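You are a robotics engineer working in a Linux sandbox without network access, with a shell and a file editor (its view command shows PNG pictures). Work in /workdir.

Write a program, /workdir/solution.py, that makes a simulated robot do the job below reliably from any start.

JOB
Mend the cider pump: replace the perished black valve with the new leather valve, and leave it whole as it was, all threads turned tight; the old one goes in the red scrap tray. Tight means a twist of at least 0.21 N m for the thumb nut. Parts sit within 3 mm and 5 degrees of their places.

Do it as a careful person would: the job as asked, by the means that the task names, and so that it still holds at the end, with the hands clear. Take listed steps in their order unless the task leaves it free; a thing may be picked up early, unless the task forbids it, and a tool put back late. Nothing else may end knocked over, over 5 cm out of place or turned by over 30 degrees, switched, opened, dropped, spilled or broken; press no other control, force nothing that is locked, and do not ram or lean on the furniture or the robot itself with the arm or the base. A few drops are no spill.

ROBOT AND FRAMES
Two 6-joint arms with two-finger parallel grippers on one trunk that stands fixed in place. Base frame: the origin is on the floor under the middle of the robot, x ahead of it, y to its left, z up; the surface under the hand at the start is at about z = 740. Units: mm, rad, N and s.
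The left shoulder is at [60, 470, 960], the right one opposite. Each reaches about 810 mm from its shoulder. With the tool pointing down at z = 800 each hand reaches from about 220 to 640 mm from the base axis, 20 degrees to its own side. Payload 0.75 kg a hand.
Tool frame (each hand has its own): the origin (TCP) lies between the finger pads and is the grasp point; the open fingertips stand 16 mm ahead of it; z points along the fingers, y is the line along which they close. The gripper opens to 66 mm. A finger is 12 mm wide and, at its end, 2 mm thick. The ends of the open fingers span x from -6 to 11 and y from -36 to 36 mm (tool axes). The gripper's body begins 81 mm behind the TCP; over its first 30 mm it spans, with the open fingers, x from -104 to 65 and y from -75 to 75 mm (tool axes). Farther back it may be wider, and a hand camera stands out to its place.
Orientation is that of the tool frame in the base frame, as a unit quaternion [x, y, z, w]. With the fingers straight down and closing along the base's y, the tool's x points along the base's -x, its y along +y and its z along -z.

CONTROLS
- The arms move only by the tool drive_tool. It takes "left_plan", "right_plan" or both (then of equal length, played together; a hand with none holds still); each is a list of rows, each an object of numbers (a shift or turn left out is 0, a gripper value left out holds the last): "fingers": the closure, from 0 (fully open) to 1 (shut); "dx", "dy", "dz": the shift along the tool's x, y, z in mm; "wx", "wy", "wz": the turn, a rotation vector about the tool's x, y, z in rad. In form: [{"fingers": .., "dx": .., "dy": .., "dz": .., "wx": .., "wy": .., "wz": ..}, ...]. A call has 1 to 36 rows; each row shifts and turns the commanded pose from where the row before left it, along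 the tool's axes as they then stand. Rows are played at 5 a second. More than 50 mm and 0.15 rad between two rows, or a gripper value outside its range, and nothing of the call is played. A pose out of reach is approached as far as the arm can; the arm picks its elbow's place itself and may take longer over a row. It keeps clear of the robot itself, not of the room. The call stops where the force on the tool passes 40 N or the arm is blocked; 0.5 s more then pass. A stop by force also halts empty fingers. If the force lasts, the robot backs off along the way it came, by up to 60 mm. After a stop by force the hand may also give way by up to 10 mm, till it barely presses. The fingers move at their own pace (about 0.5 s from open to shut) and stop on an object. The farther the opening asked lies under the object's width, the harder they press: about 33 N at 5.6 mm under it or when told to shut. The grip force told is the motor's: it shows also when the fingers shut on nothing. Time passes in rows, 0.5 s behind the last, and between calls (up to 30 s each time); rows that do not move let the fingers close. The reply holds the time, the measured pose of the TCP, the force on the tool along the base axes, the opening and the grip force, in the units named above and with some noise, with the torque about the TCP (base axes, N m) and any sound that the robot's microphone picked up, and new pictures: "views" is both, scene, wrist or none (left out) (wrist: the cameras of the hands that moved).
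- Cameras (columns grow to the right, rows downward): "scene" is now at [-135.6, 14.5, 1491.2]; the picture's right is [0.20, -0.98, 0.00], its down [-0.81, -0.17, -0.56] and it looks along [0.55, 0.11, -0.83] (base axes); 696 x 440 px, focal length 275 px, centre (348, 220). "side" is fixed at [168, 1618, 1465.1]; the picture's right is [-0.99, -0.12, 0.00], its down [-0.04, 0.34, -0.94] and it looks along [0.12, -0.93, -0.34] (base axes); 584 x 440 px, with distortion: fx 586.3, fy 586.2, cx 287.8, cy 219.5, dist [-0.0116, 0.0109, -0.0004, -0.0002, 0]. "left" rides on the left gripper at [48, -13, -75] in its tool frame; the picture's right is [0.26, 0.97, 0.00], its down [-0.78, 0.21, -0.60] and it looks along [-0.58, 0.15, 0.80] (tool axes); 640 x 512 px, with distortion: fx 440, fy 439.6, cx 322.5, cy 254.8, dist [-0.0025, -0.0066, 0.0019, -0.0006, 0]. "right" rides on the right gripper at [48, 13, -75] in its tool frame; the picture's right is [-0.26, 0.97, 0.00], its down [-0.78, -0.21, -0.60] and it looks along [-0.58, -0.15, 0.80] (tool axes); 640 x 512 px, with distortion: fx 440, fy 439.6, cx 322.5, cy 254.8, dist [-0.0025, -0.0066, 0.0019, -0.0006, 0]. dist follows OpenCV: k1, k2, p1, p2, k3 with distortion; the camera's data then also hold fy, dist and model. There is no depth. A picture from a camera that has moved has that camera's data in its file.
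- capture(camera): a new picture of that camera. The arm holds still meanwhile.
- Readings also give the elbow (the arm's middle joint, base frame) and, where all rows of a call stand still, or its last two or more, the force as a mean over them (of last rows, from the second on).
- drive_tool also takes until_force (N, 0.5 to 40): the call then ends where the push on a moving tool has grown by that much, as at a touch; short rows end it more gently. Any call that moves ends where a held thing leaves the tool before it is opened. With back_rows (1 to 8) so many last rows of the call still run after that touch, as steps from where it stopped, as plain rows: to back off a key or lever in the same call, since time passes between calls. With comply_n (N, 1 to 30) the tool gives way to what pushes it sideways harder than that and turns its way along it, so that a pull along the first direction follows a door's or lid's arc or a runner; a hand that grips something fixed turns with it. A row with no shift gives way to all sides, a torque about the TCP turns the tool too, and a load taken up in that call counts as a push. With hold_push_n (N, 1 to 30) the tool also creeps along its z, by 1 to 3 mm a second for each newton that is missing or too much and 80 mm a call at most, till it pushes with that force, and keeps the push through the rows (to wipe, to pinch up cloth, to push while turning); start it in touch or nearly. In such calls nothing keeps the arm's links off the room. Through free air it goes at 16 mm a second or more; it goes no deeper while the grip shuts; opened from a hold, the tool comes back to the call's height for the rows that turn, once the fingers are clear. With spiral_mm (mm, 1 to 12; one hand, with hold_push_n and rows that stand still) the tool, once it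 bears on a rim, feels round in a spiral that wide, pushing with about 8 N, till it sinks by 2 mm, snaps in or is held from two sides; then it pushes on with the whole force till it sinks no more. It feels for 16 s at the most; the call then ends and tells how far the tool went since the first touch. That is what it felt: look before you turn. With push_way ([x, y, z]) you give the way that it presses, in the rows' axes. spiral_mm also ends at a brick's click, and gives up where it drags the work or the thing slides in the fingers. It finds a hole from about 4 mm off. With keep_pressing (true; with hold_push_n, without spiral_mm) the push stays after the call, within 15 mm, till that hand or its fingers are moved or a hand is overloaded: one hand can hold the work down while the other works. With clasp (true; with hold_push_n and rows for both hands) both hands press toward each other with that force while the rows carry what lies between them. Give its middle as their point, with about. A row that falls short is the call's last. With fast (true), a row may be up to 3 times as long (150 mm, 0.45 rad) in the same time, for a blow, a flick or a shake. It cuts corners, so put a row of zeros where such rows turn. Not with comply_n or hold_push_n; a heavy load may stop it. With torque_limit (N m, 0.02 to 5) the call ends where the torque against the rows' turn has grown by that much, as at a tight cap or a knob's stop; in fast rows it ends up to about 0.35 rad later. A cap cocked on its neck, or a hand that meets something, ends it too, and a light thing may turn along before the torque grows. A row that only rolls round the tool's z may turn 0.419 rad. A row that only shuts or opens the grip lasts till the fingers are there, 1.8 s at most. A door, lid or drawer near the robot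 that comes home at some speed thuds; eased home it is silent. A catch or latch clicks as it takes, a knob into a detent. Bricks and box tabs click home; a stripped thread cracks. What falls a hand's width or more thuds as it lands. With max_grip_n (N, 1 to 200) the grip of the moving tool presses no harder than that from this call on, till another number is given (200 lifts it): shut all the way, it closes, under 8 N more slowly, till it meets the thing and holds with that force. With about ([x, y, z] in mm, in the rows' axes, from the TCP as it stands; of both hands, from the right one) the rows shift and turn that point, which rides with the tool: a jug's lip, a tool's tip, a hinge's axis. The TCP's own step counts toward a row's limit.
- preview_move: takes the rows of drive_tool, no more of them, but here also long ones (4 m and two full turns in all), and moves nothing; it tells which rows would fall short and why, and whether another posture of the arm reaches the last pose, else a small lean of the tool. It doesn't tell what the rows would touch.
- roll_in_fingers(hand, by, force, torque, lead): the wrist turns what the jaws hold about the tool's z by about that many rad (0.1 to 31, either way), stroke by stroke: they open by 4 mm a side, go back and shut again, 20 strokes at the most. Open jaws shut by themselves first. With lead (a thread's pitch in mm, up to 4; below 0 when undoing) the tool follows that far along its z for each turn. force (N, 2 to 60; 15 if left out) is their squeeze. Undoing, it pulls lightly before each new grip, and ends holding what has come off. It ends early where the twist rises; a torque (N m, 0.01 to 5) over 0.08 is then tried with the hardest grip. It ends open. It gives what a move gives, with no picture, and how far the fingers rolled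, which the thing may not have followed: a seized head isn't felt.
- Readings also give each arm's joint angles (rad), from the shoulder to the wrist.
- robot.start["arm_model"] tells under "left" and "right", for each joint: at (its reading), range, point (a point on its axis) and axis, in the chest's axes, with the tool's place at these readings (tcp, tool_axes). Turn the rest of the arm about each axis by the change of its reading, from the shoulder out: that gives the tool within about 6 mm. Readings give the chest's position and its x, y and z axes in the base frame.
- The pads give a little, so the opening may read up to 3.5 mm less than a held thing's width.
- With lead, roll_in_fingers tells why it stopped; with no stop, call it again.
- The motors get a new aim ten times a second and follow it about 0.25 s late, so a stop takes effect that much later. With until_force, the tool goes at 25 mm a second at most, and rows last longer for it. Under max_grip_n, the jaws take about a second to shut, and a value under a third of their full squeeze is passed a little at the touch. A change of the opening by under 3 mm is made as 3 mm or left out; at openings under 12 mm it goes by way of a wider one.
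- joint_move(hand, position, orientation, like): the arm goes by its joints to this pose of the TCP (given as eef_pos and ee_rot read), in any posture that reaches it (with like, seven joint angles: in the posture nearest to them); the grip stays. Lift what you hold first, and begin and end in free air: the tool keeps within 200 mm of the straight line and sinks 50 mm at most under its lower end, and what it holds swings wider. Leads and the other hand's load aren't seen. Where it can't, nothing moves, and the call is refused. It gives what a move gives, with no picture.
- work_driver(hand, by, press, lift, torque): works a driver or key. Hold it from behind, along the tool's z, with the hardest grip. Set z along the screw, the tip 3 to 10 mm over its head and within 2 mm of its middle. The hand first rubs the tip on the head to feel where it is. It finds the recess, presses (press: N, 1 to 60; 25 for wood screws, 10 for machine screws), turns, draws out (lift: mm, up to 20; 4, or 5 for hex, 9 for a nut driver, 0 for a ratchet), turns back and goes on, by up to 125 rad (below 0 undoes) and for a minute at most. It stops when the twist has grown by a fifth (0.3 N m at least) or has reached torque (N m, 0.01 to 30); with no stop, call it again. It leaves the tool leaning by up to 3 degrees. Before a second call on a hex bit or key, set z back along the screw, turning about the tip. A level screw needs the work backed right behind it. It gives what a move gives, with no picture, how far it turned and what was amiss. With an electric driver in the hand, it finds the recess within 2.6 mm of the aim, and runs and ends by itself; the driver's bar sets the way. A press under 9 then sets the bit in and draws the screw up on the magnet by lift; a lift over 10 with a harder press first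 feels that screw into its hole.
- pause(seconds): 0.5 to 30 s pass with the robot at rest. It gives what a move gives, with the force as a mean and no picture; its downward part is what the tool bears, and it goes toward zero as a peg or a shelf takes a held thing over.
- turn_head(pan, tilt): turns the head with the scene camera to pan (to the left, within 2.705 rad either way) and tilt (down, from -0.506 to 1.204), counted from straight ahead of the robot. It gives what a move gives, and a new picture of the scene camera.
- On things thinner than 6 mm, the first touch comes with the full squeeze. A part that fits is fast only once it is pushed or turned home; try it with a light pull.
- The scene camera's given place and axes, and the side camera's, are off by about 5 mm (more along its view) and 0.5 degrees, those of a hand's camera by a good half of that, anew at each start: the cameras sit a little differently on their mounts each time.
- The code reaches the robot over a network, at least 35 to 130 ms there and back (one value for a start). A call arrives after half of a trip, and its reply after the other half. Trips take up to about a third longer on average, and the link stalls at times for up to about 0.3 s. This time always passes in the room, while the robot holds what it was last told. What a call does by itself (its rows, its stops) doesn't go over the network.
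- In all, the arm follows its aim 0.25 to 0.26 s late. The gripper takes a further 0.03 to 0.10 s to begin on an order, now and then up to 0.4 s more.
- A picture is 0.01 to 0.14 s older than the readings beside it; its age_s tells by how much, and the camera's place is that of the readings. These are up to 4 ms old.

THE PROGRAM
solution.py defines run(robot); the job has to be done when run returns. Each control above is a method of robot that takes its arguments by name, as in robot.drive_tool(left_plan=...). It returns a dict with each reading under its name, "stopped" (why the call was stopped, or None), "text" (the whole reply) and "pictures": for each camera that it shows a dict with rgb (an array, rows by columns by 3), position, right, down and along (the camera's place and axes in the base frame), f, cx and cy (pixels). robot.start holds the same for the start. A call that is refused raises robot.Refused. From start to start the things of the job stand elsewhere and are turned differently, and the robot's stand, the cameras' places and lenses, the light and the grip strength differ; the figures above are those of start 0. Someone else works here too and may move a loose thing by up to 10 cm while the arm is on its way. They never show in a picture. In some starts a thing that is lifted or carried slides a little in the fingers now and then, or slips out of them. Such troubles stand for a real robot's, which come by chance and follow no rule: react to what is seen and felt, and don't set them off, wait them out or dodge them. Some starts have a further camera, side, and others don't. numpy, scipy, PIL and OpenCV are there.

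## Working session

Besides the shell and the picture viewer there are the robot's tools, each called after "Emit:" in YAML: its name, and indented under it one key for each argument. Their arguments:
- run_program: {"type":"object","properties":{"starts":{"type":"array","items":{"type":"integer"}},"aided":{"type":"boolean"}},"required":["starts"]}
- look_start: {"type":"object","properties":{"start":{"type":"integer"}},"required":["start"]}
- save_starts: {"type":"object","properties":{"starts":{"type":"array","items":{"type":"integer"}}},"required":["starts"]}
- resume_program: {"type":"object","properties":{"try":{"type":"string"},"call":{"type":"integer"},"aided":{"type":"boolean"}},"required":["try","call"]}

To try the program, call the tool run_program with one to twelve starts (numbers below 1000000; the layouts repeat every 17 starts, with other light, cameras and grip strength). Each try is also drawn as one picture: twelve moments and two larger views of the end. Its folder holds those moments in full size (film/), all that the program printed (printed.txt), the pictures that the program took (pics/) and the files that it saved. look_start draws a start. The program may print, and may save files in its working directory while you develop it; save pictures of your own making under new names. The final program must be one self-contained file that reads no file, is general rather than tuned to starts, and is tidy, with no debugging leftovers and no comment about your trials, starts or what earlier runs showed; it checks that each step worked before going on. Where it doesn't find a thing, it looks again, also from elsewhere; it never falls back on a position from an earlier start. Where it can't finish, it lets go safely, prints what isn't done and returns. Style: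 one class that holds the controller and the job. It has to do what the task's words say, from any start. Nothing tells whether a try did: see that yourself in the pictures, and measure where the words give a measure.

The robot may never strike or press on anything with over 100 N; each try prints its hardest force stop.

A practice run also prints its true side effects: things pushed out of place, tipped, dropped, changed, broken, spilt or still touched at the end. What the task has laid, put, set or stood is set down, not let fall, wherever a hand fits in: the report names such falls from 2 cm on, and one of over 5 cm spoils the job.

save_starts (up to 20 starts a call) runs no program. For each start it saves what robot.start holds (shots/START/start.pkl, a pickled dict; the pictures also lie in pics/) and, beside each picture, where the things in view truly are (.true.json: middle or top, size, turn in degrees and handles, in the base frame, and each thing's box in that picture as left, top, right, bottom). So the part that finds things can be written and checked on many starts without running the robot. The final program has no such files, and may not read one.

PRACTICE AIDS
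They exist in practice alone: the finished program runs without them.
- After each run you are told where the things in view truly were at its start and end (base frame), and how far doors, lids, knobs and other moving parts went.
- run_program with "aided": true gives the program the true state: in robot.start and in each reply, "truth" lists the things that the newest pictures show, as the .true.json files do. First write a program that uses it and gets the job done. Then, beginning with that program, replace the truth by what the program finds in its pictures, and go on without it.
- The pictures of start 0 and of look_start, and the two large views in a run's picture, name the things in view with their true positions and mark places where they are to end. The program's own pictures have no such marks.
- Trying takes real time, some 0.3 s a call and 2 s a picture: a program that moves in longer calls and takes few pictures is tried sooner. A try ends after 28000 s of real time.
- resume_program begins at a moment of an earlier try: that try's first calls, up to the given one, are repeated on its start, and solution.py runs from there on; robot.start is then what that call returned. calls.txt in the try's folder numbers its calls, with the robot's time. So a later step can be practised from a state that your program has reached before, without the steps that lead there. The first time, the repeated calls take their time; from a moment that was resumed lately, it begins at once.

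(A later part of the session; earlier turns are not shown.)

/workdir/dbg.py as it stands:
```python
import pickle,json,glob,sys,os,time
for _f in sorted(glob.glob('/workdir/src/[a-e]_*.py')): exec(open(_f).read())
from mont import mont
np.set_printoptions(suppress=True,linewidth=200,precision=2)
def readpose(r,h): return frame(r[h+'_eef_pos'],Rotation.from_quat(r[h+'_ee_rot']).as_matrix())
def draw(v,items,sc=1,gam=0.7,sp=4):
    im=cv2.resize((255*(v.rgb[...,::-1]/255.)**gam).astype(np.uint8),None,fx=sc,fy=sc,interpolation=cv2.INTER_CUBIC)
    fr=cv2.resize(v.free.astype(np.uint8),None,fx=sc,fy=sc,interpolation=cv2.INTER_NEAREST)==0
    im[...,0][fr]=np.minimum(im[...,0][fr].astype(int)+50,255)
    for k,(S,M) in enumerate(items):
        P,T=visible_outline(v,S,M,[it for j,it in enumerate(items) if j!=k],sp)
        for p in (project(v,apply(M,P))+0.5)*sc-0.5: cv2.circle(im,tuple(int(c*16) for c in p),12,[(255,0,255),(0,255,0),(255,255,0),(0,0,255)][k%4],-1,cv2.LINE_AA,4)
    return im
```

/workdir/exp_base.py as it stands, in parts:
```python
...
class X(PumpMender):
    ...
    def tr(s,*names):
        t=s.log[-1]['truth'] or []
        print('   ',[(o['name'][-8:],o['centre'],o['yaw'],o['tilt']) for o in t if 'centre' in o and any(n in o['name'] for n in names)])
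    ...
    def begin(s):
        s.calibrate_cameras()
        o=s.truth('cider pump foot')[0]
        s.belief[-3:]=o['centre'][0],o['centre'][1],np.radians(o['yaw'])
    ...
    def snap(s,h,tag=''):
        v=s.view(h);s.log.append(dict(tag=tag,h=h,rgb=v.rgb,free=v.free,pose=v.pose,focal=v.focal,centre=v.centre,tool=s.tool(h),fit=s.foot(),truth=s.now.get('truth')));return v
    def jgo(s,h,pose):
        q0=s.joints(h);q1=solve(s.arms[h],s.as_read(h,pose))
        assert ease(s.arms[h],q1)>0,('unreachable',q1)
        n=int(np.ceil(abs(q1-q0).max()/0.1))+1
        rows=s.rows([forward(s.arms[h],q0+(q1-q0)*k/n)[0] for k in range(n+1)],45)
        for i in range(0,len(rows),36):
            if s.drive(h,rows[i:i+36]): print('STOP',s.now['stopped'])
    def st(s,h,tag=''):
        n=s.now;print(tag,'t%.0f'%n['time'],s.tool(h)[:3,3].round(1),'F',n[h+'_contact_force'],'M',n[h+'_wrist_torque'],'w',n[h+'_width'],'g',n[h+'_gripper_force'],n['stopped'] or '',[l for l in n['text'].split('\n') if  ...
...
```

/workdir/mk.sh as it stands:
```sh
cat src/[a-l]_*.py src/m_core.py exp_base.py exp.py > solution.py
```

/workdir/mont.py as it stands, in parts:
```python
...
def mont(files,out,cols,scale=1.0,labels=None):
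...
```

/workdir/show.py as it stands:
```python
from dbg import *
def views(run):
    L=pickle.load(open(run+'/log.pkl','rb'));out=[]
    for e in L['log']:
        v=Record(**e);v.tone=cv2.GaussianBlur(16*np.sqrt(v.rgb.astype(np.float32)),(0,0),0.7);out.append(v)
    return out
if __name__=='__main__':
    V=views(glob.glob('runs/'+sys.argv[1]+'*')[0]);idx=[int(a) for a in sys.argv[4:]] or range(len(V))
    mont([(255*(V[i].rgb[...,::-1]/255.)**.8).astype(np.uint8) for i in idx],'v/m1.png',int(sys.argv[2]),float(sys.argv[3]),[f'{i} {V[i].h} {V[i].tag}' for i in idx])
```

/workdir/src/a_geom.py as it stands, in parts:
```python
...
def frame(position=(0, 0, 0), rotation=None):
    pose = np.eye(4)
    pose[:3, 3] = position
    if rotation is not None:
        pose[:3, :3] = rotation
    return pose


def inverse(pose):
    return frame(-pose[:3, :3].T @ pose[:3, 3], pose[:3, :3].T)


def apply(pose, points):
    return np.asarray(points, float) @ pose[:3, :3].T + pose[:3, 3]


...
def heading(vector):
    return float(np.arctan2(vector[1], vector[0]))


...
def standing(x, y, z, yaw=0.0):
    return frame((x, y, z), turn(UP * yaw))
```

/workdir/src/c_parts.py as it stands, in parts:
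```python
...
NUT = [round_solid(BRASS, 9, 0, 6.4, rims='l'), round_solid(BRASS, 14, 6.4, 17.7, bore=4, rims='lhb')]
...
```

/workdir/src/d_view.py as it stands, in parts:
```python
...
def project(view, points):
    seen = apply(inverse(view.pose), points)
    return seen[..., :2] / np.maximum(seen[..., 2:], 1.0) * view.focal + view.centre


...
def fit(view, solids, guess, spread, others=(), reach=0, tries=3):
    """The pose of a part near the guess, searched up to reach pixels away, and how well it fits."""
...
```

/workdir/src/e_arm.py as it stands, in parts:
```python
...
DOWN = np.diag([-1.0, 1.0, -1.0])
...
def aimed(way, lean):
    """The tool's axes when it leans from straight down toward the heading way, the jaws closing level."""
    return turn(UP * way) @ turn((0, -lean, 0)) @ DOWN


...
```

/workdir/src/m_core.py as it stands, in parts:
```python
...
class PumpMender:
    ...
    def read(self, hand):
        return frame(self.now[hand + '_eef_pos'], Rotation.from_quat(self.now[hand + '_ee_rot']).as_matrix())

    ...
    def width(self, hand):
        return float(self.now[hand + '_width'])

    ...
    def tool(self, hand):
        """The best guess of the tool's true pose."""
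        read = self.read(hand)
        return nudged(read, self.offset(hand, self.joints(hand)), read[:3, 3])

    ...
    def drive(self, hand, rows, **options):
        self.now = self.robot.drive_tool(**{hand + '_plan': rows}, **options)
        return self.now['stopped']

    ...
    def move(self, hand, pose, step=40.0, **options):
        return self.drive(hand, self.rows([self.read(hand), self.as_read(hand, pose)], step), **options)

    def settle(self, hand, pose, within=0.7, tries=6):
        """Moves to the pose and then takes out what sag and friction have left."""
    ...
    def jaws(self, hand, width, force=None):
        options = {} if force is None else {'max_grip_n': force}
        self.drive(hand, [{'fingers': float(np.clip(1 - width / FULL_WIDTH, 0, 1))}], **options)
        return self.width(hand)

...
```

Emit:
resume_program:
  try: "007_start9"
  call: 169
  aided: true

```text
start 9: the program ran to its end; ended at 311 s after 88 calls; force stops 0; side effects: cp nut0 is still touched; picture: runs/011_start9/film.png
truly, at the start (base frame, mm): cider pump foot middle [377.0, 117.0, 822.0], turned -83.0 degrees; new leather valve middle [450.0, 490.0, 753.0], turned -90.0 degrees; copper barrel middle [377.0, 117.0, 836.0], turned -83.0 degrees; pump plunger middle [377.0, 117.0, 875.0], turned -83.0 degrees; pump head middle [359.0, 115.0, 899.0], turned -83.0 degrees; thumb nut middle [371.0, 174.0, 905.0], turned -83.0 degrees; thumb nut middle [384.0, 59.0, 905.0], turned -83.0 degrees; plunger grip middle [377.0, 117.0, 946.0], turned -83.0 degrees; red scrap tray top [514.0, -104.0, 744.0], turned -76.0 degrees; white spares dish middle [450.0, 490.0, 746.0], turned -90.0 degrees; pump leaflet middle [694.0, 260.0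, 873.0], turned -79.0 degrees; red scrap tray middle [514.0, -104.0, 752.0], turned -76.0 degrees
truly, at the end (base frame, mm): cider pump foot middle [383.0, 121.0, 822.0], turned -86.0 degrees; new leather valve middle [450.0, 490.0, 753.0], turned -90.0 degrees; copper barrel middle [384.0, 121.0, 836.0], turned -87.0 degrees; pump plunger middle [385.0, 121.0, 876.0], turned -86.0 degrees; pump head middle [366.0, 119.0, 899.0], turned -86.0 degrees; thumb nut middle [379.0, 178.0, 912.0], turned 91.0 degrees; thumb nut middle [387.0, 62.0, 905.0], turned -86.0 degrees; plunger grip middle [385.0, 120.0, 946.0], turned -86.0 degrees; red scrap tray top [514.0, -104.0, 744.0], turned -76.0 degrees; pump leaflet middle [694.0, 260.0, 873.0], turned -79.0 degrees; red scrap tray middle [514.0, -104.0, 752.0], turned -76.0 degrees; white spares dish middle [450.0, 490.0, 746.0], turned -90.0 degrees
0.66 nut-tip [-0.44 -0.07  2.02] F [1.1, -1.3, -3.9] [373.0, 177.0, 914.0] 93.0 [380.0, 119.0, 822.0] 0 
pulled2 q 0.77 0.66 nut-tip [-1.31  2.4   7.04] F [1.0, -1.2, -5.7] [372.0, 179.0, 919.0] 93.0 [380.0, 119.0, 822.0] 0 
up q 0.78 0.73 nut-tip [-1.42  2.33  9.29] F [0.1, -0.4, -4.0] [373.0, 179.0, 921.0] 133.0 [380.0, 119.0, 822.0] 0 
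touch q 0.85 0.71 nut-tip [2.05 0.72 1.27] F [-1.8, 3.1, -0.7] [376.0, 177.0, 912.0] 132.0 [380.0, 119.0, 822.0] 0 stopped in row 2 (left hand): the force on the too
push q 0.87 0.72 nut-tip [ 3.04 -2.24  0.92] F [0.0, 1.6, 3.1] [377.0, 175.0, 912.0] 132.0 [380.0, 119.0, 822.0] 0 
turned q 0.84 0.62 nut-tip [ 2.93 -4.45  0.52] F [-4.0, 3.1, 2.6] [377.0, 173.0, 912.0] 92.0 [380.0, 119.0, 822.0] 0 
pulled1 q 0.79 0.62 nut-tip [ 1.37 -2.78  2.82] F [-2.4, 2.6, -2.6] [376.0, 174.0, 915.0] 92.0 [380.0, 119.0, 822.0] 0 
pulled2 q 0.75 0.63 nut-tip [ 1.41 -2.88  7.87] F [-1.0, 0.8, -4.0] [376.0, 174.0, 920.0] 92.0 [380.0, 119.0, 822.0] 0 
up q 0.77 0.70 nut-tip [ 1.11 -2.16  9.39] F [0.9, -0.3, -2.7] [376.0, 174.0, 920.0] 132.0 [380.0, 119.0, 822.0] 0 
touch q 0.83 0.72 nut-tip [2.25 0.14 1.2 ] F [0.0, 0.1, 0.8] [377.0, 177.0, 912.0] 132.0 [380.0, 119.0, 822.0] 0 stopped in row 5 (left hand): the force on the too
push q 0.76 0.72 nut-tip [ 2.5  -1.21  1.38] F [0.4, 1.2, 2.4] [377.0, 175.0, 912.0] 132.0 [380.0, 119.0, 822.0] 0 
turned q 0.83 0.64 nut-tip [ 2.62 -4.04  0.48] F [1.5, -2.9, 6.7] [377.0, 173.0, 912.0] 92.0 [380.0, 119.0, 822.0] 0 
pulled1 q 0.77 0.63 nut-tip [-0.42 -0.36  1.18] F [-2.9, 1.7, -3.5] [374.0, 177.0, 913.0] 92.0 [380.0, 119.0, 822.0] 0 
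pulled2 q 0.81 0.63 nut-tip [-0.06 -1.06  7.02] F [0.0, 0.0, -4.4] [375.0, 176.0, 919.0] 92.0 [380.0, 119.0, 822.0] 0 
up q 0.77 0.69 nut-tip [-0.6  -0.86  9.71] F [-0.2, 1.3, -3.2] [375.0, 176.0, 920.0] 132.0 [380.0, 119.0, 822.0] 0 
touch q 0.74 0.70 nut-tip [-1.62  1.06  0.39] F [-4.1, 4.3, -3.3] [374.0, 177.0, 912.0] 132.0 [380.0, 119.0, 822.0] 0 stopped in row 3 (left hand): the force on the too
push q 0.72 0.73 nut-tip [-0.74  0.29  1.35] F [-12.3, 9.6, 7.3] [375.0, 177.0, 912.0] 132.0 [380.0, 119.0, 822.0] 0 
turned q 0.77 0.64 nut-tip [-1.33  0.03 -0.56] F [-12.7, 10.6, 4.2] [376.0, 178.0, 912.0] 91.0 [381.0, 120.0, 822.0] 0 
pulled1 q 0.73 0.61 nut-tip [-1.3   0.07 -0.87] F [-12.0, 9.7, -11.6] [376.0, 178.0, 912.0] 91.0 [381.0, 120.0, 822.0] 0 
pulled2 q 0.79 0.63 nut-tip [-1.33  0.17 -0.32] F [-6.4, 5.3, -21.8] [379.0, 178.0, 912.0] 91.0 [383.0, 121.0, 822.0] 0
```

```bash
cd /workdir; cat runs/011*/printed.txt | cut -c1-130
```

```text
up q 0.82 0.70 nut-tip [-1.72  0.98 11.32] F [1.6, -2.1, -5.1] [372.0, 178.0, 923.0] 134.0 [380.0, 119.0, 822.0] 0 
touch q 0.81 0.72 nut-tip [ 3.35 -1.18  1.01] F [-2.7, 3.7, -2.0] [377.0, 176.0, 913.0] 134.0 [380.0, 119.0, 822.0] 0 stopped in r
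push q 0.83 0.71 nut-tip [ 2.65 -0.38  0.83] F [5.7, -4.6, 4.5] [377.0, 177.0, 912.0] 134.0 [380.0, 119.0, 822.0] 0 
turned q 0.83 0.65 nut-tip [ 2.18 -0.9   0.69] F [4.5, -4.1, 4.4] [376.0, 176.0, 912.0] 94.0 [380.0, 119.0, 822.0] 0 
pulled1 q 0.80 0.66 nut-tip [-0.44 -0.07  2.02] F [1.1, -1.3, -3.9] [373.0, 177.0, 914.0] 93.0 [380.0, 119.0, 822.0] 0 
pulled2 q 0.77 0.66 nut-tip [-1.31  2.4   7.04] F [1.0, -1.2, -5.7] [372.0, 179.0, 919.0] 93.0 [380.0, 119.0, 822.0] 0 
up q 0.78 0.73 nut-tip [-1.42  2.33  9.29] F [0.1, -0.4, -4.0] [373.0, 179.0, 921.0] 133.0 [380.0, 119.0, 822.0] 0 
touch q 0.85 0.71 nut-tip [2.05 0.72 1.27] F [-1.8, 3.1, -0.7] [376.0, 177.0, 912.0] 132.0 [380.0, 119.0, 822.0] 0 stopped in row 
push q 0.87 0.72 nut-tip [ 3.04 -2.24  0.92] F [0.0, 1.6, 3.1] [377.0, 175.0, 912.0] 132.0 [380.0, 119.0, 822.0] 0 
turned q 0.84 0.62 nut-tip [ 2.93 -4.45  0.52] F [-4.0, 3.1, 2.6] [377.0, 173.0, 912.0] 92.0 [380.0, 119.0, 822.0] 0 
pulled1 q 0.79 0.62 nut-tip [ 1.37 -2.78  2.82] F [-2.4, 2.6, -2.6] [376.0, 174.0, 915.0] 92.0 [380.0, 119.0, 822.0] 0 
pulled2 q 0.75 0.63 nut-tip [ 1.41 -2.88  7.87] F [-1.0, 0.8, -4.0] [376.0, 174.0, 920.0] 92.0 [380.0, 119.0, 822.0] 0 
up q 0.77 0.70 nut-tip [ 1.11 -2.16  9.39] F [0.9, -0.3, -2.7] [376.0, 174.0, 920.0] 132.0 [380.0, 119.0, 822.0] 0 
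touch q 0.83 0.72 nut-tip [2.25 0.14 1.2 ] F [0.0, 0.1, 0.8] [377.0, 177.0, 912.0] 132.0 [380.0, 119.0, 822.0] 0 stopped in row 5 
push q 0.76 0.72 nut-tip [ 2.5  -1.21  1.38] F [0.4, 1.2, 2.4] [377.0, 175.0, 912.0] 132.0 [380.0, 119.0, 822.0] 0 
turned q 0.83 0.64 nut-tip [ 2.62 -4.04  0.48] F [1.5, -2.9, 6.7] [377.0, 173.0, 912.0] 92.0 [380.0, 119.0, 822.0] 0 
pulled1 q 0.77 0.63 nut-tip [-0.42 -0.36  1.18] F [-2.9, 1.7, -3.5] [374.0, 177.0, 913.0] 92.0 [380.0, 119.0, 822.0] 0 
pulled2 q 0.81 0.63 nut-tip [-0.06 -1.06  7.02] F [0.0, 0.0, -4.4] [375.0, 176.0, 919.0] 92.0 [380.0, 119.0, 822.0] 0 
up q 0.77 0.69 nut-tip [-0.6  -0.86  9.71] F [-0.2, 1.3, -3.2] [375.0, 176.0, 920.0] 132.0 [380.0, 119.0, 822.0] 0 
touch q 0.74 0.70 nut-tip [-1.62  1.06  0.39] F [-4.1, 4.3, -3.3] [374.0, 177.0, 912.0] 132.0 [380.0, 119.0, 822.0] 0 stopped in r
push q 0.72 0.73 nut-tip [-0.74  0.29  1.35] F [-12.3, 9.6, 7.3] [375.0, 177.0, 912.0] 132.0 [380.0, 119.0, 822.0] 0 
turned q 0.77 0.64 nut-tip [-1.33  0.03 -0.56] F [-12.7, 10.6, 4.2] [376.0, 178.0, 912.0] 91.0 [381.0, 120.0, 822.0] 0 
pulled1 q 0.73 0.61 nut-tip [-1.3   0.07 -0.87] F [-12.0, 9.7, -11.6] [376.0, 178.0, 912.0] 91.0 [381.0, 120.0, 822.0] 0 
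pulled2 q 0.79 0.63 nut-tip [-1.33  0.17 -0.32] F [-6.4, 5.3, -21.8] [379.0, 178.0, 912.0] 91.0 [383.0, 121.0, 822.0] 0 
```

```bash
cd /workdir
tail -1 runs/011*/calls.txt
cat > exp.py <<'E'
RESUME=('011_start9',9)
def job(x):
    h='left'
    def roll(a,n,dz=0): return [{'wz':-a/n,'dz':-dz/n}]*n
    x.drive(h,[{'dz':6.}]*2);x.jaws(h,38)
    yaw=np.radians(-86)
    C=x.tool(h)[:3,3].copy();C[2]=921
    x.settle(h,frame(C,aimed(yaw,0)),1,3)
    v=x.snap(h,'open')
    N=fit(v,NUT,standing(C[0],C[1],903),[5,5,5,.05,.05,.001],reach=40,tries=4);print(N.quality,N.pose[:3,3])
    x.settle(h,frame(N.pose[:3,3]+[0,0,16],aimed(yaw,0)),.6,4)
    x.drive(h,roll(-.8,3))
    for k in range(26):
        x.drive(h,roll(1.6,4)+[{},{'fingers':1.}]);a0=heading(-x.read(h)[:3,0])
        s=x.drive(h,roll(-1.6,4,-.32),torque_limit=.15)
        if s or k%5==0: x.st(h,'stroke %d %.2f'%(k,heading(-x.read(h)[:3,0])-a0))
        if s: break
        x.jaws(h,36)
    x.snap(h,'tight');x.tr('nut','foot')
    x.jaws(h,36);x.move(h,frame(x.tool(h)[:3,3],aimed(yaw+.6,0)));x.jaws(h,0);a0=heading(-x.read(h)[:3,0])
    for k in range(16):
        x.drive(h,roll(-.04,1)+[{}]*2);print('%.3f'%(heading(-x.read(h)[:3,0])-a0),x.now[h+'_wrist_torque'],x.width(h),[l for l in x.now['text'].split('\n') if 'ound' in l])
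        if k%4==3: x.snap(h,'t');x.tr('nut','foot')
    print(x.now['text'])
E
sh mk.sh
```

```text
257 311.2 s capture
```

Emit:
resume_program:
  try: "011_start9"
  call: 257
  aided: true

```text
start 9: the program ran to its end; ended at 447 s after 93 calls; force stops 0; side effects: cp nut0 is still touched; picture: runs/012_start9/film.png
truly, at the start (base frame, mm): cider pump foot middle [377.0, 117.0, 822.0], turned -83.0 degrees; new leather valve middle [450.0, 490.0, 753.0], turned -90.0 degrees; copper barrel middle [377.0, 117.0, 836.0], turned -83.0 degrees; pump plunger middle [377.0, 117.0, 875.0], turned -83.0 degrees; pump head middle [359.0, 115.0, 899.0], turned -83.0 degrees; thumb nut middle [371.0, 174.0, 905.0], turned -83.0 degrees; thumb nut middle [384.0, 59.0, 905.0], turned -83.0 degrees; plunger grip middle [377.0, 117.0, 946.0], turned -83.0 degrees; red scrap tray top [514.0, -104.0, 744.0], turned -76.0 degrees; white spares dish middle [450.0, 490.0, 746.0], turned -90.0 degrees; pump leaflet middle [694.0, 260.0, 873.0], turned -79.0 degrees; red scrap tray middle [514.0, -104.0, 752.0], turned -76.0 degrees
truly, at the end (base frame, mm): cider pump foot middle [384.0, 122.0, 822.0], turned -86.0 degrees; new leather valve middle [450.0, 490.0, 753.0], turned -90.0 degrees; copper barrel middle [385.0, 122.0, 836.0], turned -87.0 degrees; pump plunger middle [385.0, 122.0, 875.0], turned -86.0 degrees; pump head middle [366.0, 121.0, 899.0], turned -86.0 degrees; thumb nut middle [380.0, 180.0, 905.0], turned -15.0 degrees; thumb nut middle [387.0, 64.0, 905.0], turned -86.0 degrees; plunger grip middle [385.0, 122.0, 946.0], turned -86.0 degrees; red scrap tray top [514.0, -104.0, 744.0], turned -76.0 degrees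; pump leaflet middle [694.0, 260.0, 873.0], turned -79.0 degrees; red scrap tray middle [514.0, -104.0, 752.0], turned -76.0 degrees; white spares dish middle [450.0, 490.0, 746.0], turned -90.0 degrees
176.8 918.6] F [-0.9, 0.8, 0.5] M [-0.08, 0.17, 0.04] w 25.1 g 33.2  
stroke 15 -1.59 t397 [376.3 176.9 917.8] F [0.4, -0.6, 1.1] M [-0.02, 0.26, 0.05] w 25.1 g 32.8  
stroke 20 -1.46 t422 [376.2 176.1 916.2] F [0.7, -1.3, 1.5] M [0.2, 0.07, -0.31] w 25.1 g 33.1 stopped in row 4 (left hand): the torque grew by the amount asked; the commanded pose is now the measured one 
    [('ump foot', [384.0, 122.0, 822.0], -86.0, 0), ('humb nut', [380.0, 179.0, 905.0], -9.0, 0), ('humb nut', [387.0, 64.0, 905.0], -86.0, 0)]
-0.004 [0.08, -0.3, 0.24] 27.0 []
-0.031 [0.07, 0.05, 0.35] 27.0 []
-0.076 [-0.07, 0.0, 0.29] 27.0 []
-0.111 [-0.13, 0.09, 0.34] 27.0 []
    [('ump foot', [384.0, 122.0, 822.0], -86.0, 0), ('humb nut', [380.0, 180.0, 905.0], -15.0, 0), ('humb nut', [387.0, 64.0, 905.0], -86.0, 0)]
-0.148 [0.03, 0.08, 0.36] 27.0 []
-0.199 [0.08, 0.14, 0.32] 27.0 []
-0.241 [0.06, 0.12, 0.29] 27.0 []
-0.278 [-0.2, -0.09, 0.27] 27.0 []
    [('ump foot', [384.0, 122.0, 822.0], -86.0, 0), ('humb nut', [380.0, 180.0, 905.0], -15.0, 0), ('humb nut', [387.0, 64.0, 905.0], -86.0, 0)]
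-0.326 [0.1, 0.16, 0.2] 26.7 []
-0.393 [-0.01, -0.16, 0.0] 26.2 []
-0.426 [-0.06, -0.02, 0.04] 25.9 []
-0.461 [-0.01, 0.09, 0.06] 25.7 []
    [('ump foot', [384.0, 122.0, 822.0], -86.0, 0), ('humb nut', [380.0, 180.0, 905.0], -15.0, 0), ('humb nut', [387.0, 64.0, 905.0], -86.0, 0)]
-0.505 [0.02, 0.18, 0.06] 25.4 []
-0.535 [0.03, 0.16, 0.15] 25.1 []
-0.568 [0.08, 0.12, 0.26] 25.1 []
-0.592 [0.13, 0.15, 0.35] 25.1 []
    [('ump foot', [384.0, 122.0, 822.0], -86.0, 0), ('humb nut', [380.0, 180.0, 905.0], -15.0, 0), ('humb nut', [387.0, 64.0, 905.0], -86.0, 0)]
time: 446.5
left_eef_pos: [380.1, 179.5, 916.5]
left_ee_rot: [0.681, 0.732, 0.012, 0.009]
left_contact_force: [-1.6, 1.5, 2.2]
left_mean force: [-1.38, 0.46, 2.33]
left_wrist_torque: [0.13, 0.15, 0.35]
left_width: 25.1
left_gripper_force: 32.4
left_joint angles: [0.749, 0.316, 0.0, 1.632, -0.026, 1.176, -0.74]
left_elbow: [170.0, 368.0, 1226.9]
right_eef_pos: [297.2, -379.5, 1049.9]
right_ee_rot: [0.0, 1.0, 0.007, 0.001]
right_contact_force: [-0.4, -0.2, -0.2]
right_mean force: [-0.28, -0.43, 0.18]
right_wrist_torque: [-0.01, 0.01, -0.01]
right_width: 65.9
right_gripper_force: 0.0
right_joint angles: [0.354, -0.351, 0.0, 1.962, 0.012, 1.524, 0.353]
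right_elbow: [16.0, -486.0, 1261.8]
left joints allow a turn about the tool's z of: [2.269, -3.84]
chest position: [0.0, 0.1, 959.9]
chest axes: [[1.0, 0.0, 0.0], [0.0, 1.0, 0.0], [0.0, 0.0, 1.0]]
```

```bash
cd /workdir; cat runs/012*/printed.txt | head -32| cut -c1-200
```

```text
0.8610944151878357 [376.18 175.73 901.75]
stroke 0 -1.58 t322 [376.4 176.5 918.7] F [2.1, -2.7, -0.4] M [-0.04, 0.07, 0.03] w 26.7 g 33.1  
stroke 5 -1.59 t347 [376.6 177.1 919.2] F [1.6, -1.6, 0.5] M [0.13, 0.27, 0.05] w 25.1 g 32.7  
stroke 10 -1.59 t372 [376.4 176.8 918.6] F [-0.9, 0.8, 0.5] M [-0.08, 0.17, 0.04] w 25.1 g 33.2  
stroke 15 -1.59 t397 [376.3 176.9 917.8] F [0.4, -0.6, 1.1] M [-0.02, 0.26, 0.05] w 25.1 g 32.8  
stroke 20 -1.46 t422 [376.2 176.1 916.2] F [0.7, -1.3, 1.5] M [0.2, 0.07, -0.31] w 25.1 g 33.1 stopped in row 4 (left hand): the torque grew by the amount asked; the commanded pose is now the measured
    [('ump foot', [384.0, 122.0, 822.0], -86.0, 0), ('humb nut', [380.0, 179.0, 905.0], -9.0, 0), ('humb nut', [387.0, 64.0, 905.0], -86.0, 0)]
-0.004 [0.08, -0.3, 0.24] 27.0 []
-0.031 [0.07, 0.05, 0.35] 27.0 []
-0.076 [-0.07, 0.0, 0.29] 27.0 []
-0.111 [-0.13, 0.09, 0.34] 27.0 []
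    [('ump foot', [384.0, 122.0, 822.0], -86.0, 0), ('humb nut', [380.0, 180.0, 905.0], -15.0, 0), ('humb nut', [387.0, 64.0, 905.0], -86.0, 0)]
-0.148 [0.03, 0.08, 0.36] 27.0 []
-0.199 [0.08, 0.14, 0.32] 27.0 []
-0.241 [0.06, 0.12, 0.29] 27.0 []
-0.278 [-0.2, -0.09, 0.27] 27.0 []
    [('ump foot', [384.0, 122.0, 822.0], -86.0, 0), ('humb nut', [380.0, 180.0, 905.0], -15.0, 0), ('humb nut', [387.0, 64.0, 905.0], -86.0, 0)]
-0.326 [0.1, 0.16, 0.2] 26.7 []
-0.393 [-0.01, -0.16, 0.0] 26.2 []
-0.426 [-0.06, -0.02, 0.04] 25.9 []
-0.461 [-0.01, 0.09, 0.06] 25.7 []
    [('ump foot', [384.0, 122.0, 822.0], -86.0, 0), ('humb nut', [380.0, 180.0, 905.0], -15.0, 0), ('humb nut', [387.0, 64.0, 905.0], -86.0, 0)]
-0.505 [0.02, 0.18, 0.06] 25.4 []
-0.535 [0.03, 0.16, 0.15] 25.1 []
-0.568 [0.08, 0.12, 0.26] 25.1 []
-0.592 [0.13, 0.15, 0.35] 25.1 []
    [('ump foot', [384.0, 122.0, 822.0], -86.0, 0), ('humb nut', [380.0, 180.0, 905.0], -15.0, 0), ('humb nut', [387.0, 64.0, 905.0], -86.0, 0)]
time: 446.5
left_eef_pos: [380.1, 179.5, 916.5]
left_ee_rot: [0.681, 0.732, 0.012, 0.009]
left_contact_force: [-1.6, 1.5, 2.2]
left_mean force: [-1.38, 0.46, 2.33]
```

```bash
cd /workdir
tail -1 runs/012*/calls.txt
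cat > exp.py <<'E'
RESUME=('012_start9',9)
def job(x):
    h='left'
    def roll(a,n,dz=0): return [{'wz':-a/n,'dz':-dz/n}]*n
    yaw=np.radians(-86)
    def ramp(step,n,tag):
        a0=heading(-x.read(h)[:3,0]);out=[]
        for k in range(n):
            x.drive(h,roll(step,1));out.append('%.2f:%.2f/%.1f'%(heading(-x.read(h)[:3,0])-a0,x.now[h+'_wrist_torque'][2],x.width(h)))
            out+=[k+str(v) for k,v in x.now.items() if 'ound' in k or 'hear' in k]
        print(tag,' '.join(out));x.snap(h,'t');x.tr('nut','foot')
    ramp(-.04,14,'on')
    for a in (.7,.4):
        x.jaws(h,36);x.move(h,frame(x.tool(h)[:3,3],aimed(yaw+a,0)));x.jaws(h,0)
        x.drive(h,roll(-1.2,4));x.st(h,'slip');x.snap(h,'t');x.tr('nut','foot')
    x.jaws(h,36);x.move(h,frame(x.tool(h)[:3,3],aimed(yaw-.7,0)));x.jaws(h,0)
    ramp(.05,26,'undo')
    print(list(x.now))
E
sh mk.sh
```

```text
350 446.7 s capture
```

Emit:
resume_program:
  try: "012_start9"
  call: 350
  aided: true

```text
start 9: the program ran to its end; ended at 496 s after 55 calls; force stops 0; side effects: cp nut0 is still touched; picture: runs/013_start9/film.png
truly, at the start (base frame, mm): cider pump foot middle [377.0, 117.0, 822.0], turned -83.0 degrees; new leather valve middle [450.0, 490.0, 753.0], turned -90.0 degrees; copper barrel middle [377.0, 117.0, 836.0], turned -83.0 degrees; pump plunger middle [377.0, 117.0, 875.0], turned -83.0 degrees; pump head middle [359.0, 115.0, 899.0], turned -83.0 degrees; thumb nut middle [371.0, 174.0, 905.0], turned -83.0 degrees; thumb nut middle [384.0, 59.0, 905.0], turned -83.0 degrees; plunger grip middle [377.0, 117.0, 946.0], turned -83.0 degrees; red scrap tray top [514.0, -104.0, 744.0], turned -76.0 degrees; white spares dish middle [450.0, 490.0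, 746.0], turned -90.0 degrees; pump leaflet middle [694.0, 260.0, 873.0], turned -79.0 degrees; red scrap tray middle [514.0, -104.0, 752.0], turned -76.0 degrees
truly, at the end (base frame, mm): cider pump foot middle [384.0, 122.0, 822.0], turned -86.0 degrees; new leather valve middle [450.0, 490.0, 753.0], turned -90.0 degrees; copper barrel middle [385.0, 123.0, 836.0], turned -88.0 degrees; pump plunger middle [385.0, 123.0, 875.0], turned -86.0 degrees; pump head middle [366.0, 121.0, 899.0], turned -86.0 degrees; thumb nut middle [380.0, 180.0, 905.0], turned 60.0 degrees; thumb nut middle [387.0, 64.0, 905.0], turned -86.0 degrees; plunger grip middle [385.0, 123.0, 946.0], turned -86.0 degrees; red scrap tray top [514.0, -104.0, 744.0], turned -76.0 degrees; pump leaflet middle [694.0, 260.0, 873.0], turned -79.0 degrees; red scrap tray middle [514.0, -104.0, 752.0], turned -76.0 degrees; white spares dish middle [450.0, 490.0, 746.0], turned -90.0 degrees
on -0.03:0.48/25.1 -0.06:0.56/25.1 -0.10:0.51/25.4 -0.14:0.54/25.9 -0.18:0.52/25.9 -0.22:0.48/26.2 -0.26:0.47/26.5 -0.30:0.45/26.5 -0.37:0.18/26.2 -0.42:0.16/25.9 -0.45:0.14/25.4 -0.50:0.06/25.1 -0.53:0.16/24.8 -0.57:0.17/24.6
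    [('ump foot', [384.0, 122.0, 822.0], -86.0, 0), ('humb nut', [380.0, 180.0, 905.0], -15.0, 0), ('humb nut', [387.0, 64.0, 905.0], -86.0, 0)]
slip t465 [382.1 189.6 916.6] F [-2.3, 6.7, 3.2] M [0.08, 0.24, 0.1] w 18.6 g 32.4  
    [('ump foot', [384.0, 122.0, 822.0], -87.0, 0), ('humb nut', [381.0, 180.0, 905.0], -16.0, 0), ('humb nut', [388.0, 64.0, 905.0], -87.0, 0)]
slip t471 [381.8 183.4 915.2] F [2.7, 1.7, -0.1] M [0.12, 0.19, 0.37] w 24.6 g 32.6  
    [('ump foot', [384.0, 122.0, 822.0], -87.0, 0), ('humb nut', [381.0, 180.0, 905.0], -16.0, 0), ('humb nut', [387.0, 64.0, 905.0], -87.0, 0)]
undo 0.02:-0.39/25.1 0.07:-0.37/25.1 0.12:-0.35/25.1 0.17:-0.31/25.1 0.22:-0.25/25.1 0.28:-0.20/25.1 0.34:-0.19/25.1 0.39:-0.14/25.1 0.45:-0.07/25.1 0.50:-0.05/25.1 0.55:-0.05/25.1 0.60:-0.03/25.1 0.65:-0.02/25.1 0.70:-0.07/25.1 0.75:-0.05/25.1 0.80:0.00/25.1 0.85:-0.07/25.1 0.90:-0.06/25.1 0.95:-0.05/25.1 1.00:-0.06/25.1 1.05:-0.04/25.1 1.10:-0.03/25.1 1.15:-0.02/25.1 1.20:-0.08/25.1 1.25:-0.07/25.1 1.30:-0.03/25.1
    [('ump foot', [384.0, 122.0, 822.0], -86.0, 0), ('humb nut', [380.0, 180.0, 905.0], 60.0, 0), ('humb nut', [387.0, 64.0, 905.0], -86.0, 0)]
['stopped', 'text', 'time', 'left_eef_pos', 'left_ee_rot', 'left_contact_force', 'left_wrist_torque', 'left_width', 'left_gripper_force', 'left_joint angles', 'left_elbow', 'right_eef_pos', 'right_ee_rot', 'right_contact_force', 'right_wrist_torque', 'right_width', 'right_gripper_force', 'right_joint angles', 'right_elbow', "left joints allow a turn about the tool's z of", 'chest position', 'chest axes', 'truth', 'pictures']
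```

```bash
cd /workdir; cat runs/013*/printed.txt | head -4| cut -c1-400
```

```text
on -0.03:0.48/25.1 -0.06:0.56/25.1 -0.10:0.51/25.4 -0.14:0.54/25.9 -0.18:0.52/25.9 -0.22:0.48/26.2 -0.26:0.47/26.5 -0.30:0.45/26.5 -0.37:0.18/26.2 -0.42:0.16/25.9 -0.45:0.14/25.4 -0.50:0.06/25.1 -0.53:0.16/24.8 -0.57:0.17/24.6
    [('ump foot', [384.0, 122.0, 822.0], -86.0, 0), ('humb nut', [380.0, 180.0, 905.0], -15.0, 0), ('humb nut', [387.0, 64.0, 905.0], -86.0, 0)]
slip t465 [382.1 189.6 916.6] F [-2.3, 6.7, 3.2] M [0.08, 0.24, 0.1] w 18.6 g 32.4  
    [('ump foot', [384.0, 122.0, 822.0], -87.0, 0), ('humb nut', [381.0, 180.0, 905.0], -16.0, 0), ('humb nut', [388.0, 64.0, 905.0], -87.0, 0)]
```

```bash
cd /workdir
cat > exp.py <<'E'
RESUME=None
def job(x):
    x.begin()
    x.jgo('right',frame((330,-300,1050),DOWN))
    x.jgo('left',frame((330,130,1060),aimed(0,0)));x.jaws('left',36)
    x.jgo('right',frame((330,-130,1060),aimed(1.57-.19,.6)))
    x.settle('right',frame((330,-100,1090),aimed(1.57-.19,.94)),2,2)
    for a in (0,-1.57,-3.14,1.57):
        x.jgo('left',frame((330,110,1060),aimed(a,0)));x.settle('left',frame((330,110,1060),aimed(a,0)),1,2)
        x.snap('right','%.2f'%a);x.log[-1]['other']=x.tool('left');x.log[-1]['w']=x.width('left')
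E
sh mk.sh
```

```text
(no output)
```

Emit:
run_program:
  starts: [3]
  aided: true

```text
start 3: the program ran to its end; ended at 35 s after 22 calls; force stops 0; side effects: none; picture: runs/014_start3/film.png
truly, at the start (base frame, mm): cider pump foot middle [403.0, -72.0, 822.0], turned -61.0 degrees; new leather valve middle [453.0, 282.0, 753.0], turned -88.0 degrees; copper barrel middle [403.0, -72.0, 836.0], turned -61.0 degrees; pump plunger middle [403.0, -73.0, 875.0], turned -61.0 degrees; pump head middle [387.0, -81.0, 899.0], turned -60.0 degrees; thumb nut middle [374.0, -22.0, 905.0], turned -60.0 degrees; thumb nut middle [432.0, -123.0, 905.0], turned -61.0 degrees; plunger grip middle [403.0, -73.0, 946.0], turned -61.0 degrees; red scrap tray top [457.0, -309.0, 744.0], turned -90.0 degrees; red scrap tray middle [457.0, -309.0, 752.0], turned -90.0 degrees; white spares dish middle [453.0, 282.0, 746.0], turned -88.0 degrees
truly, at the end (base frame, mm): cider pump foot middle [403.0, -72.0, 822.0], turned -61.0 degrees; new leather valve middle [453.0, 282.0, 753.0], turned -88.0 degrees; copper barrel middle [403.0, -72.0, 836.0], turned -61.0 degrees; pump plunger middle [403.0, -73.0, 875.0], turned -61.0 degrees; pump head middle [387.0, -81.0, 899.0], turned -60.0 degrees; thumb nut middle [374.0, -22.0, 905.0], turned -60.0 degrees; thumb nut middle [432.0, -123.0, 905.0], turned -61.0 degrees; plunger grip middle [403.0, -73.0, 946.0], turned -61.0 degrees; red scrap tray top [457.0, -309.0, 744.0], turned -90.0 degrees; white spares dish middle [453.0, 282.0, 746.0], turned -88.0 degrees; red scrap tray middle [457.0, -309.0, 752.0], turned -90.0 degrees; pump leaflet middle [661.0, -56.0, 873.0], turned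 -91.0 degrees
```

```bash
cd /workdir; python3 show.py 014 2 1
```

```text
(no output)
```

View /workdir/v/m1.png

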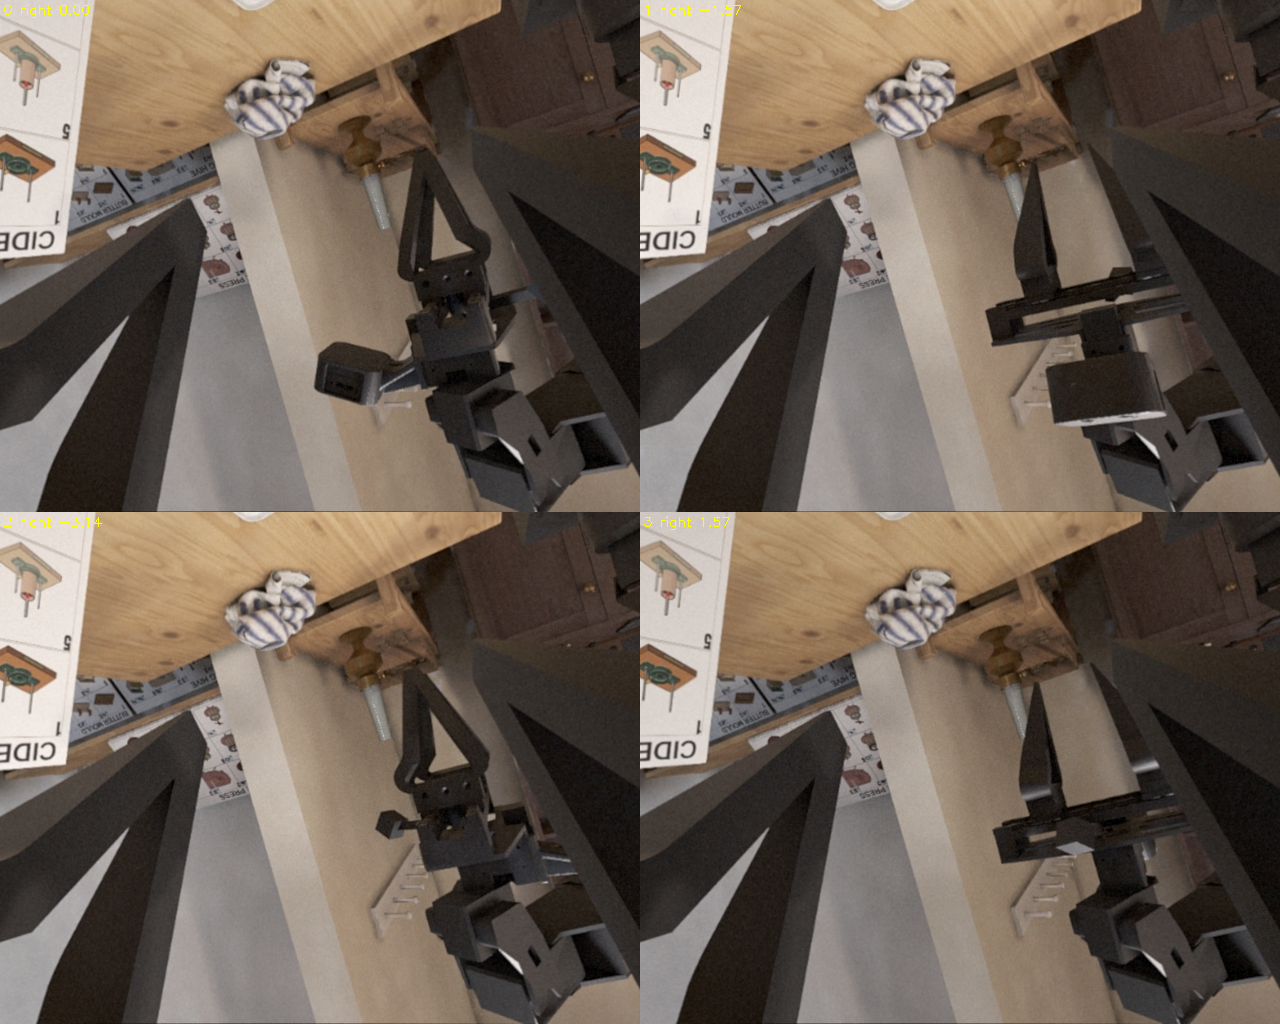

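```bash
cd /workdir; cat > t9.py <<'E'
from show import *
V=views('runs/014_start3');ims=[]
for v,ax,off in zip(V,(0,1,0,1),(0,0,0,0)):
    s=2.2;a,z=np.meshgrid(np.arange(-130*s,130*s)/s,np.arange(-190*s,30*s)/s)
    eye=apply(inverse(v.other),v.pose[:3,3]);print(eye,v.w)
    P=np.zeros(a.shape+(3,));P[...,ax]=a;P[...,2]=z
    px=project(v,apply(v.other,P)).astype(np.float32)
    im=cv2.remap((255*(v.rgb[...,::-1]/255.)**.6).astype(np.uint8),px[...,0],px[...,1],cv2.INTER_CUBIC)
    g=im.copy()
    for k in range(-120,130,20): cv2.line(g,(int((k+130)*s),0),(int((k+130)*s),999),(0,255,255) if k else (0,0,255));cv2.putText(im,str(k),(int((k+130)*s)-10,478),0,.35,(0,0,255))
    for k in range(-180,30,20): cv2.line(g,(0,int((k+190)*s)),(999,int((k+190)*s)),(0,255,255) if k else (0,0,255));cv2.putText(im,str(k),(0,int((k+190)*s)),0,.35,(0,0,255))
    ims.append(cv2.addWeighted(im,.75,g,.25,0))
mont(ims,'v/m1.png',2,1,['xz','yz','xz','yz'])
E
python3 t9.py
```

```text
[  27.95 -297.06  -34.8 ] 36.0
[-297.23  -30.    -40.22] 36.0
[-31.69 297.83 -34.67] 36.0
[299.72  29.13 -29.46] 36.0
```

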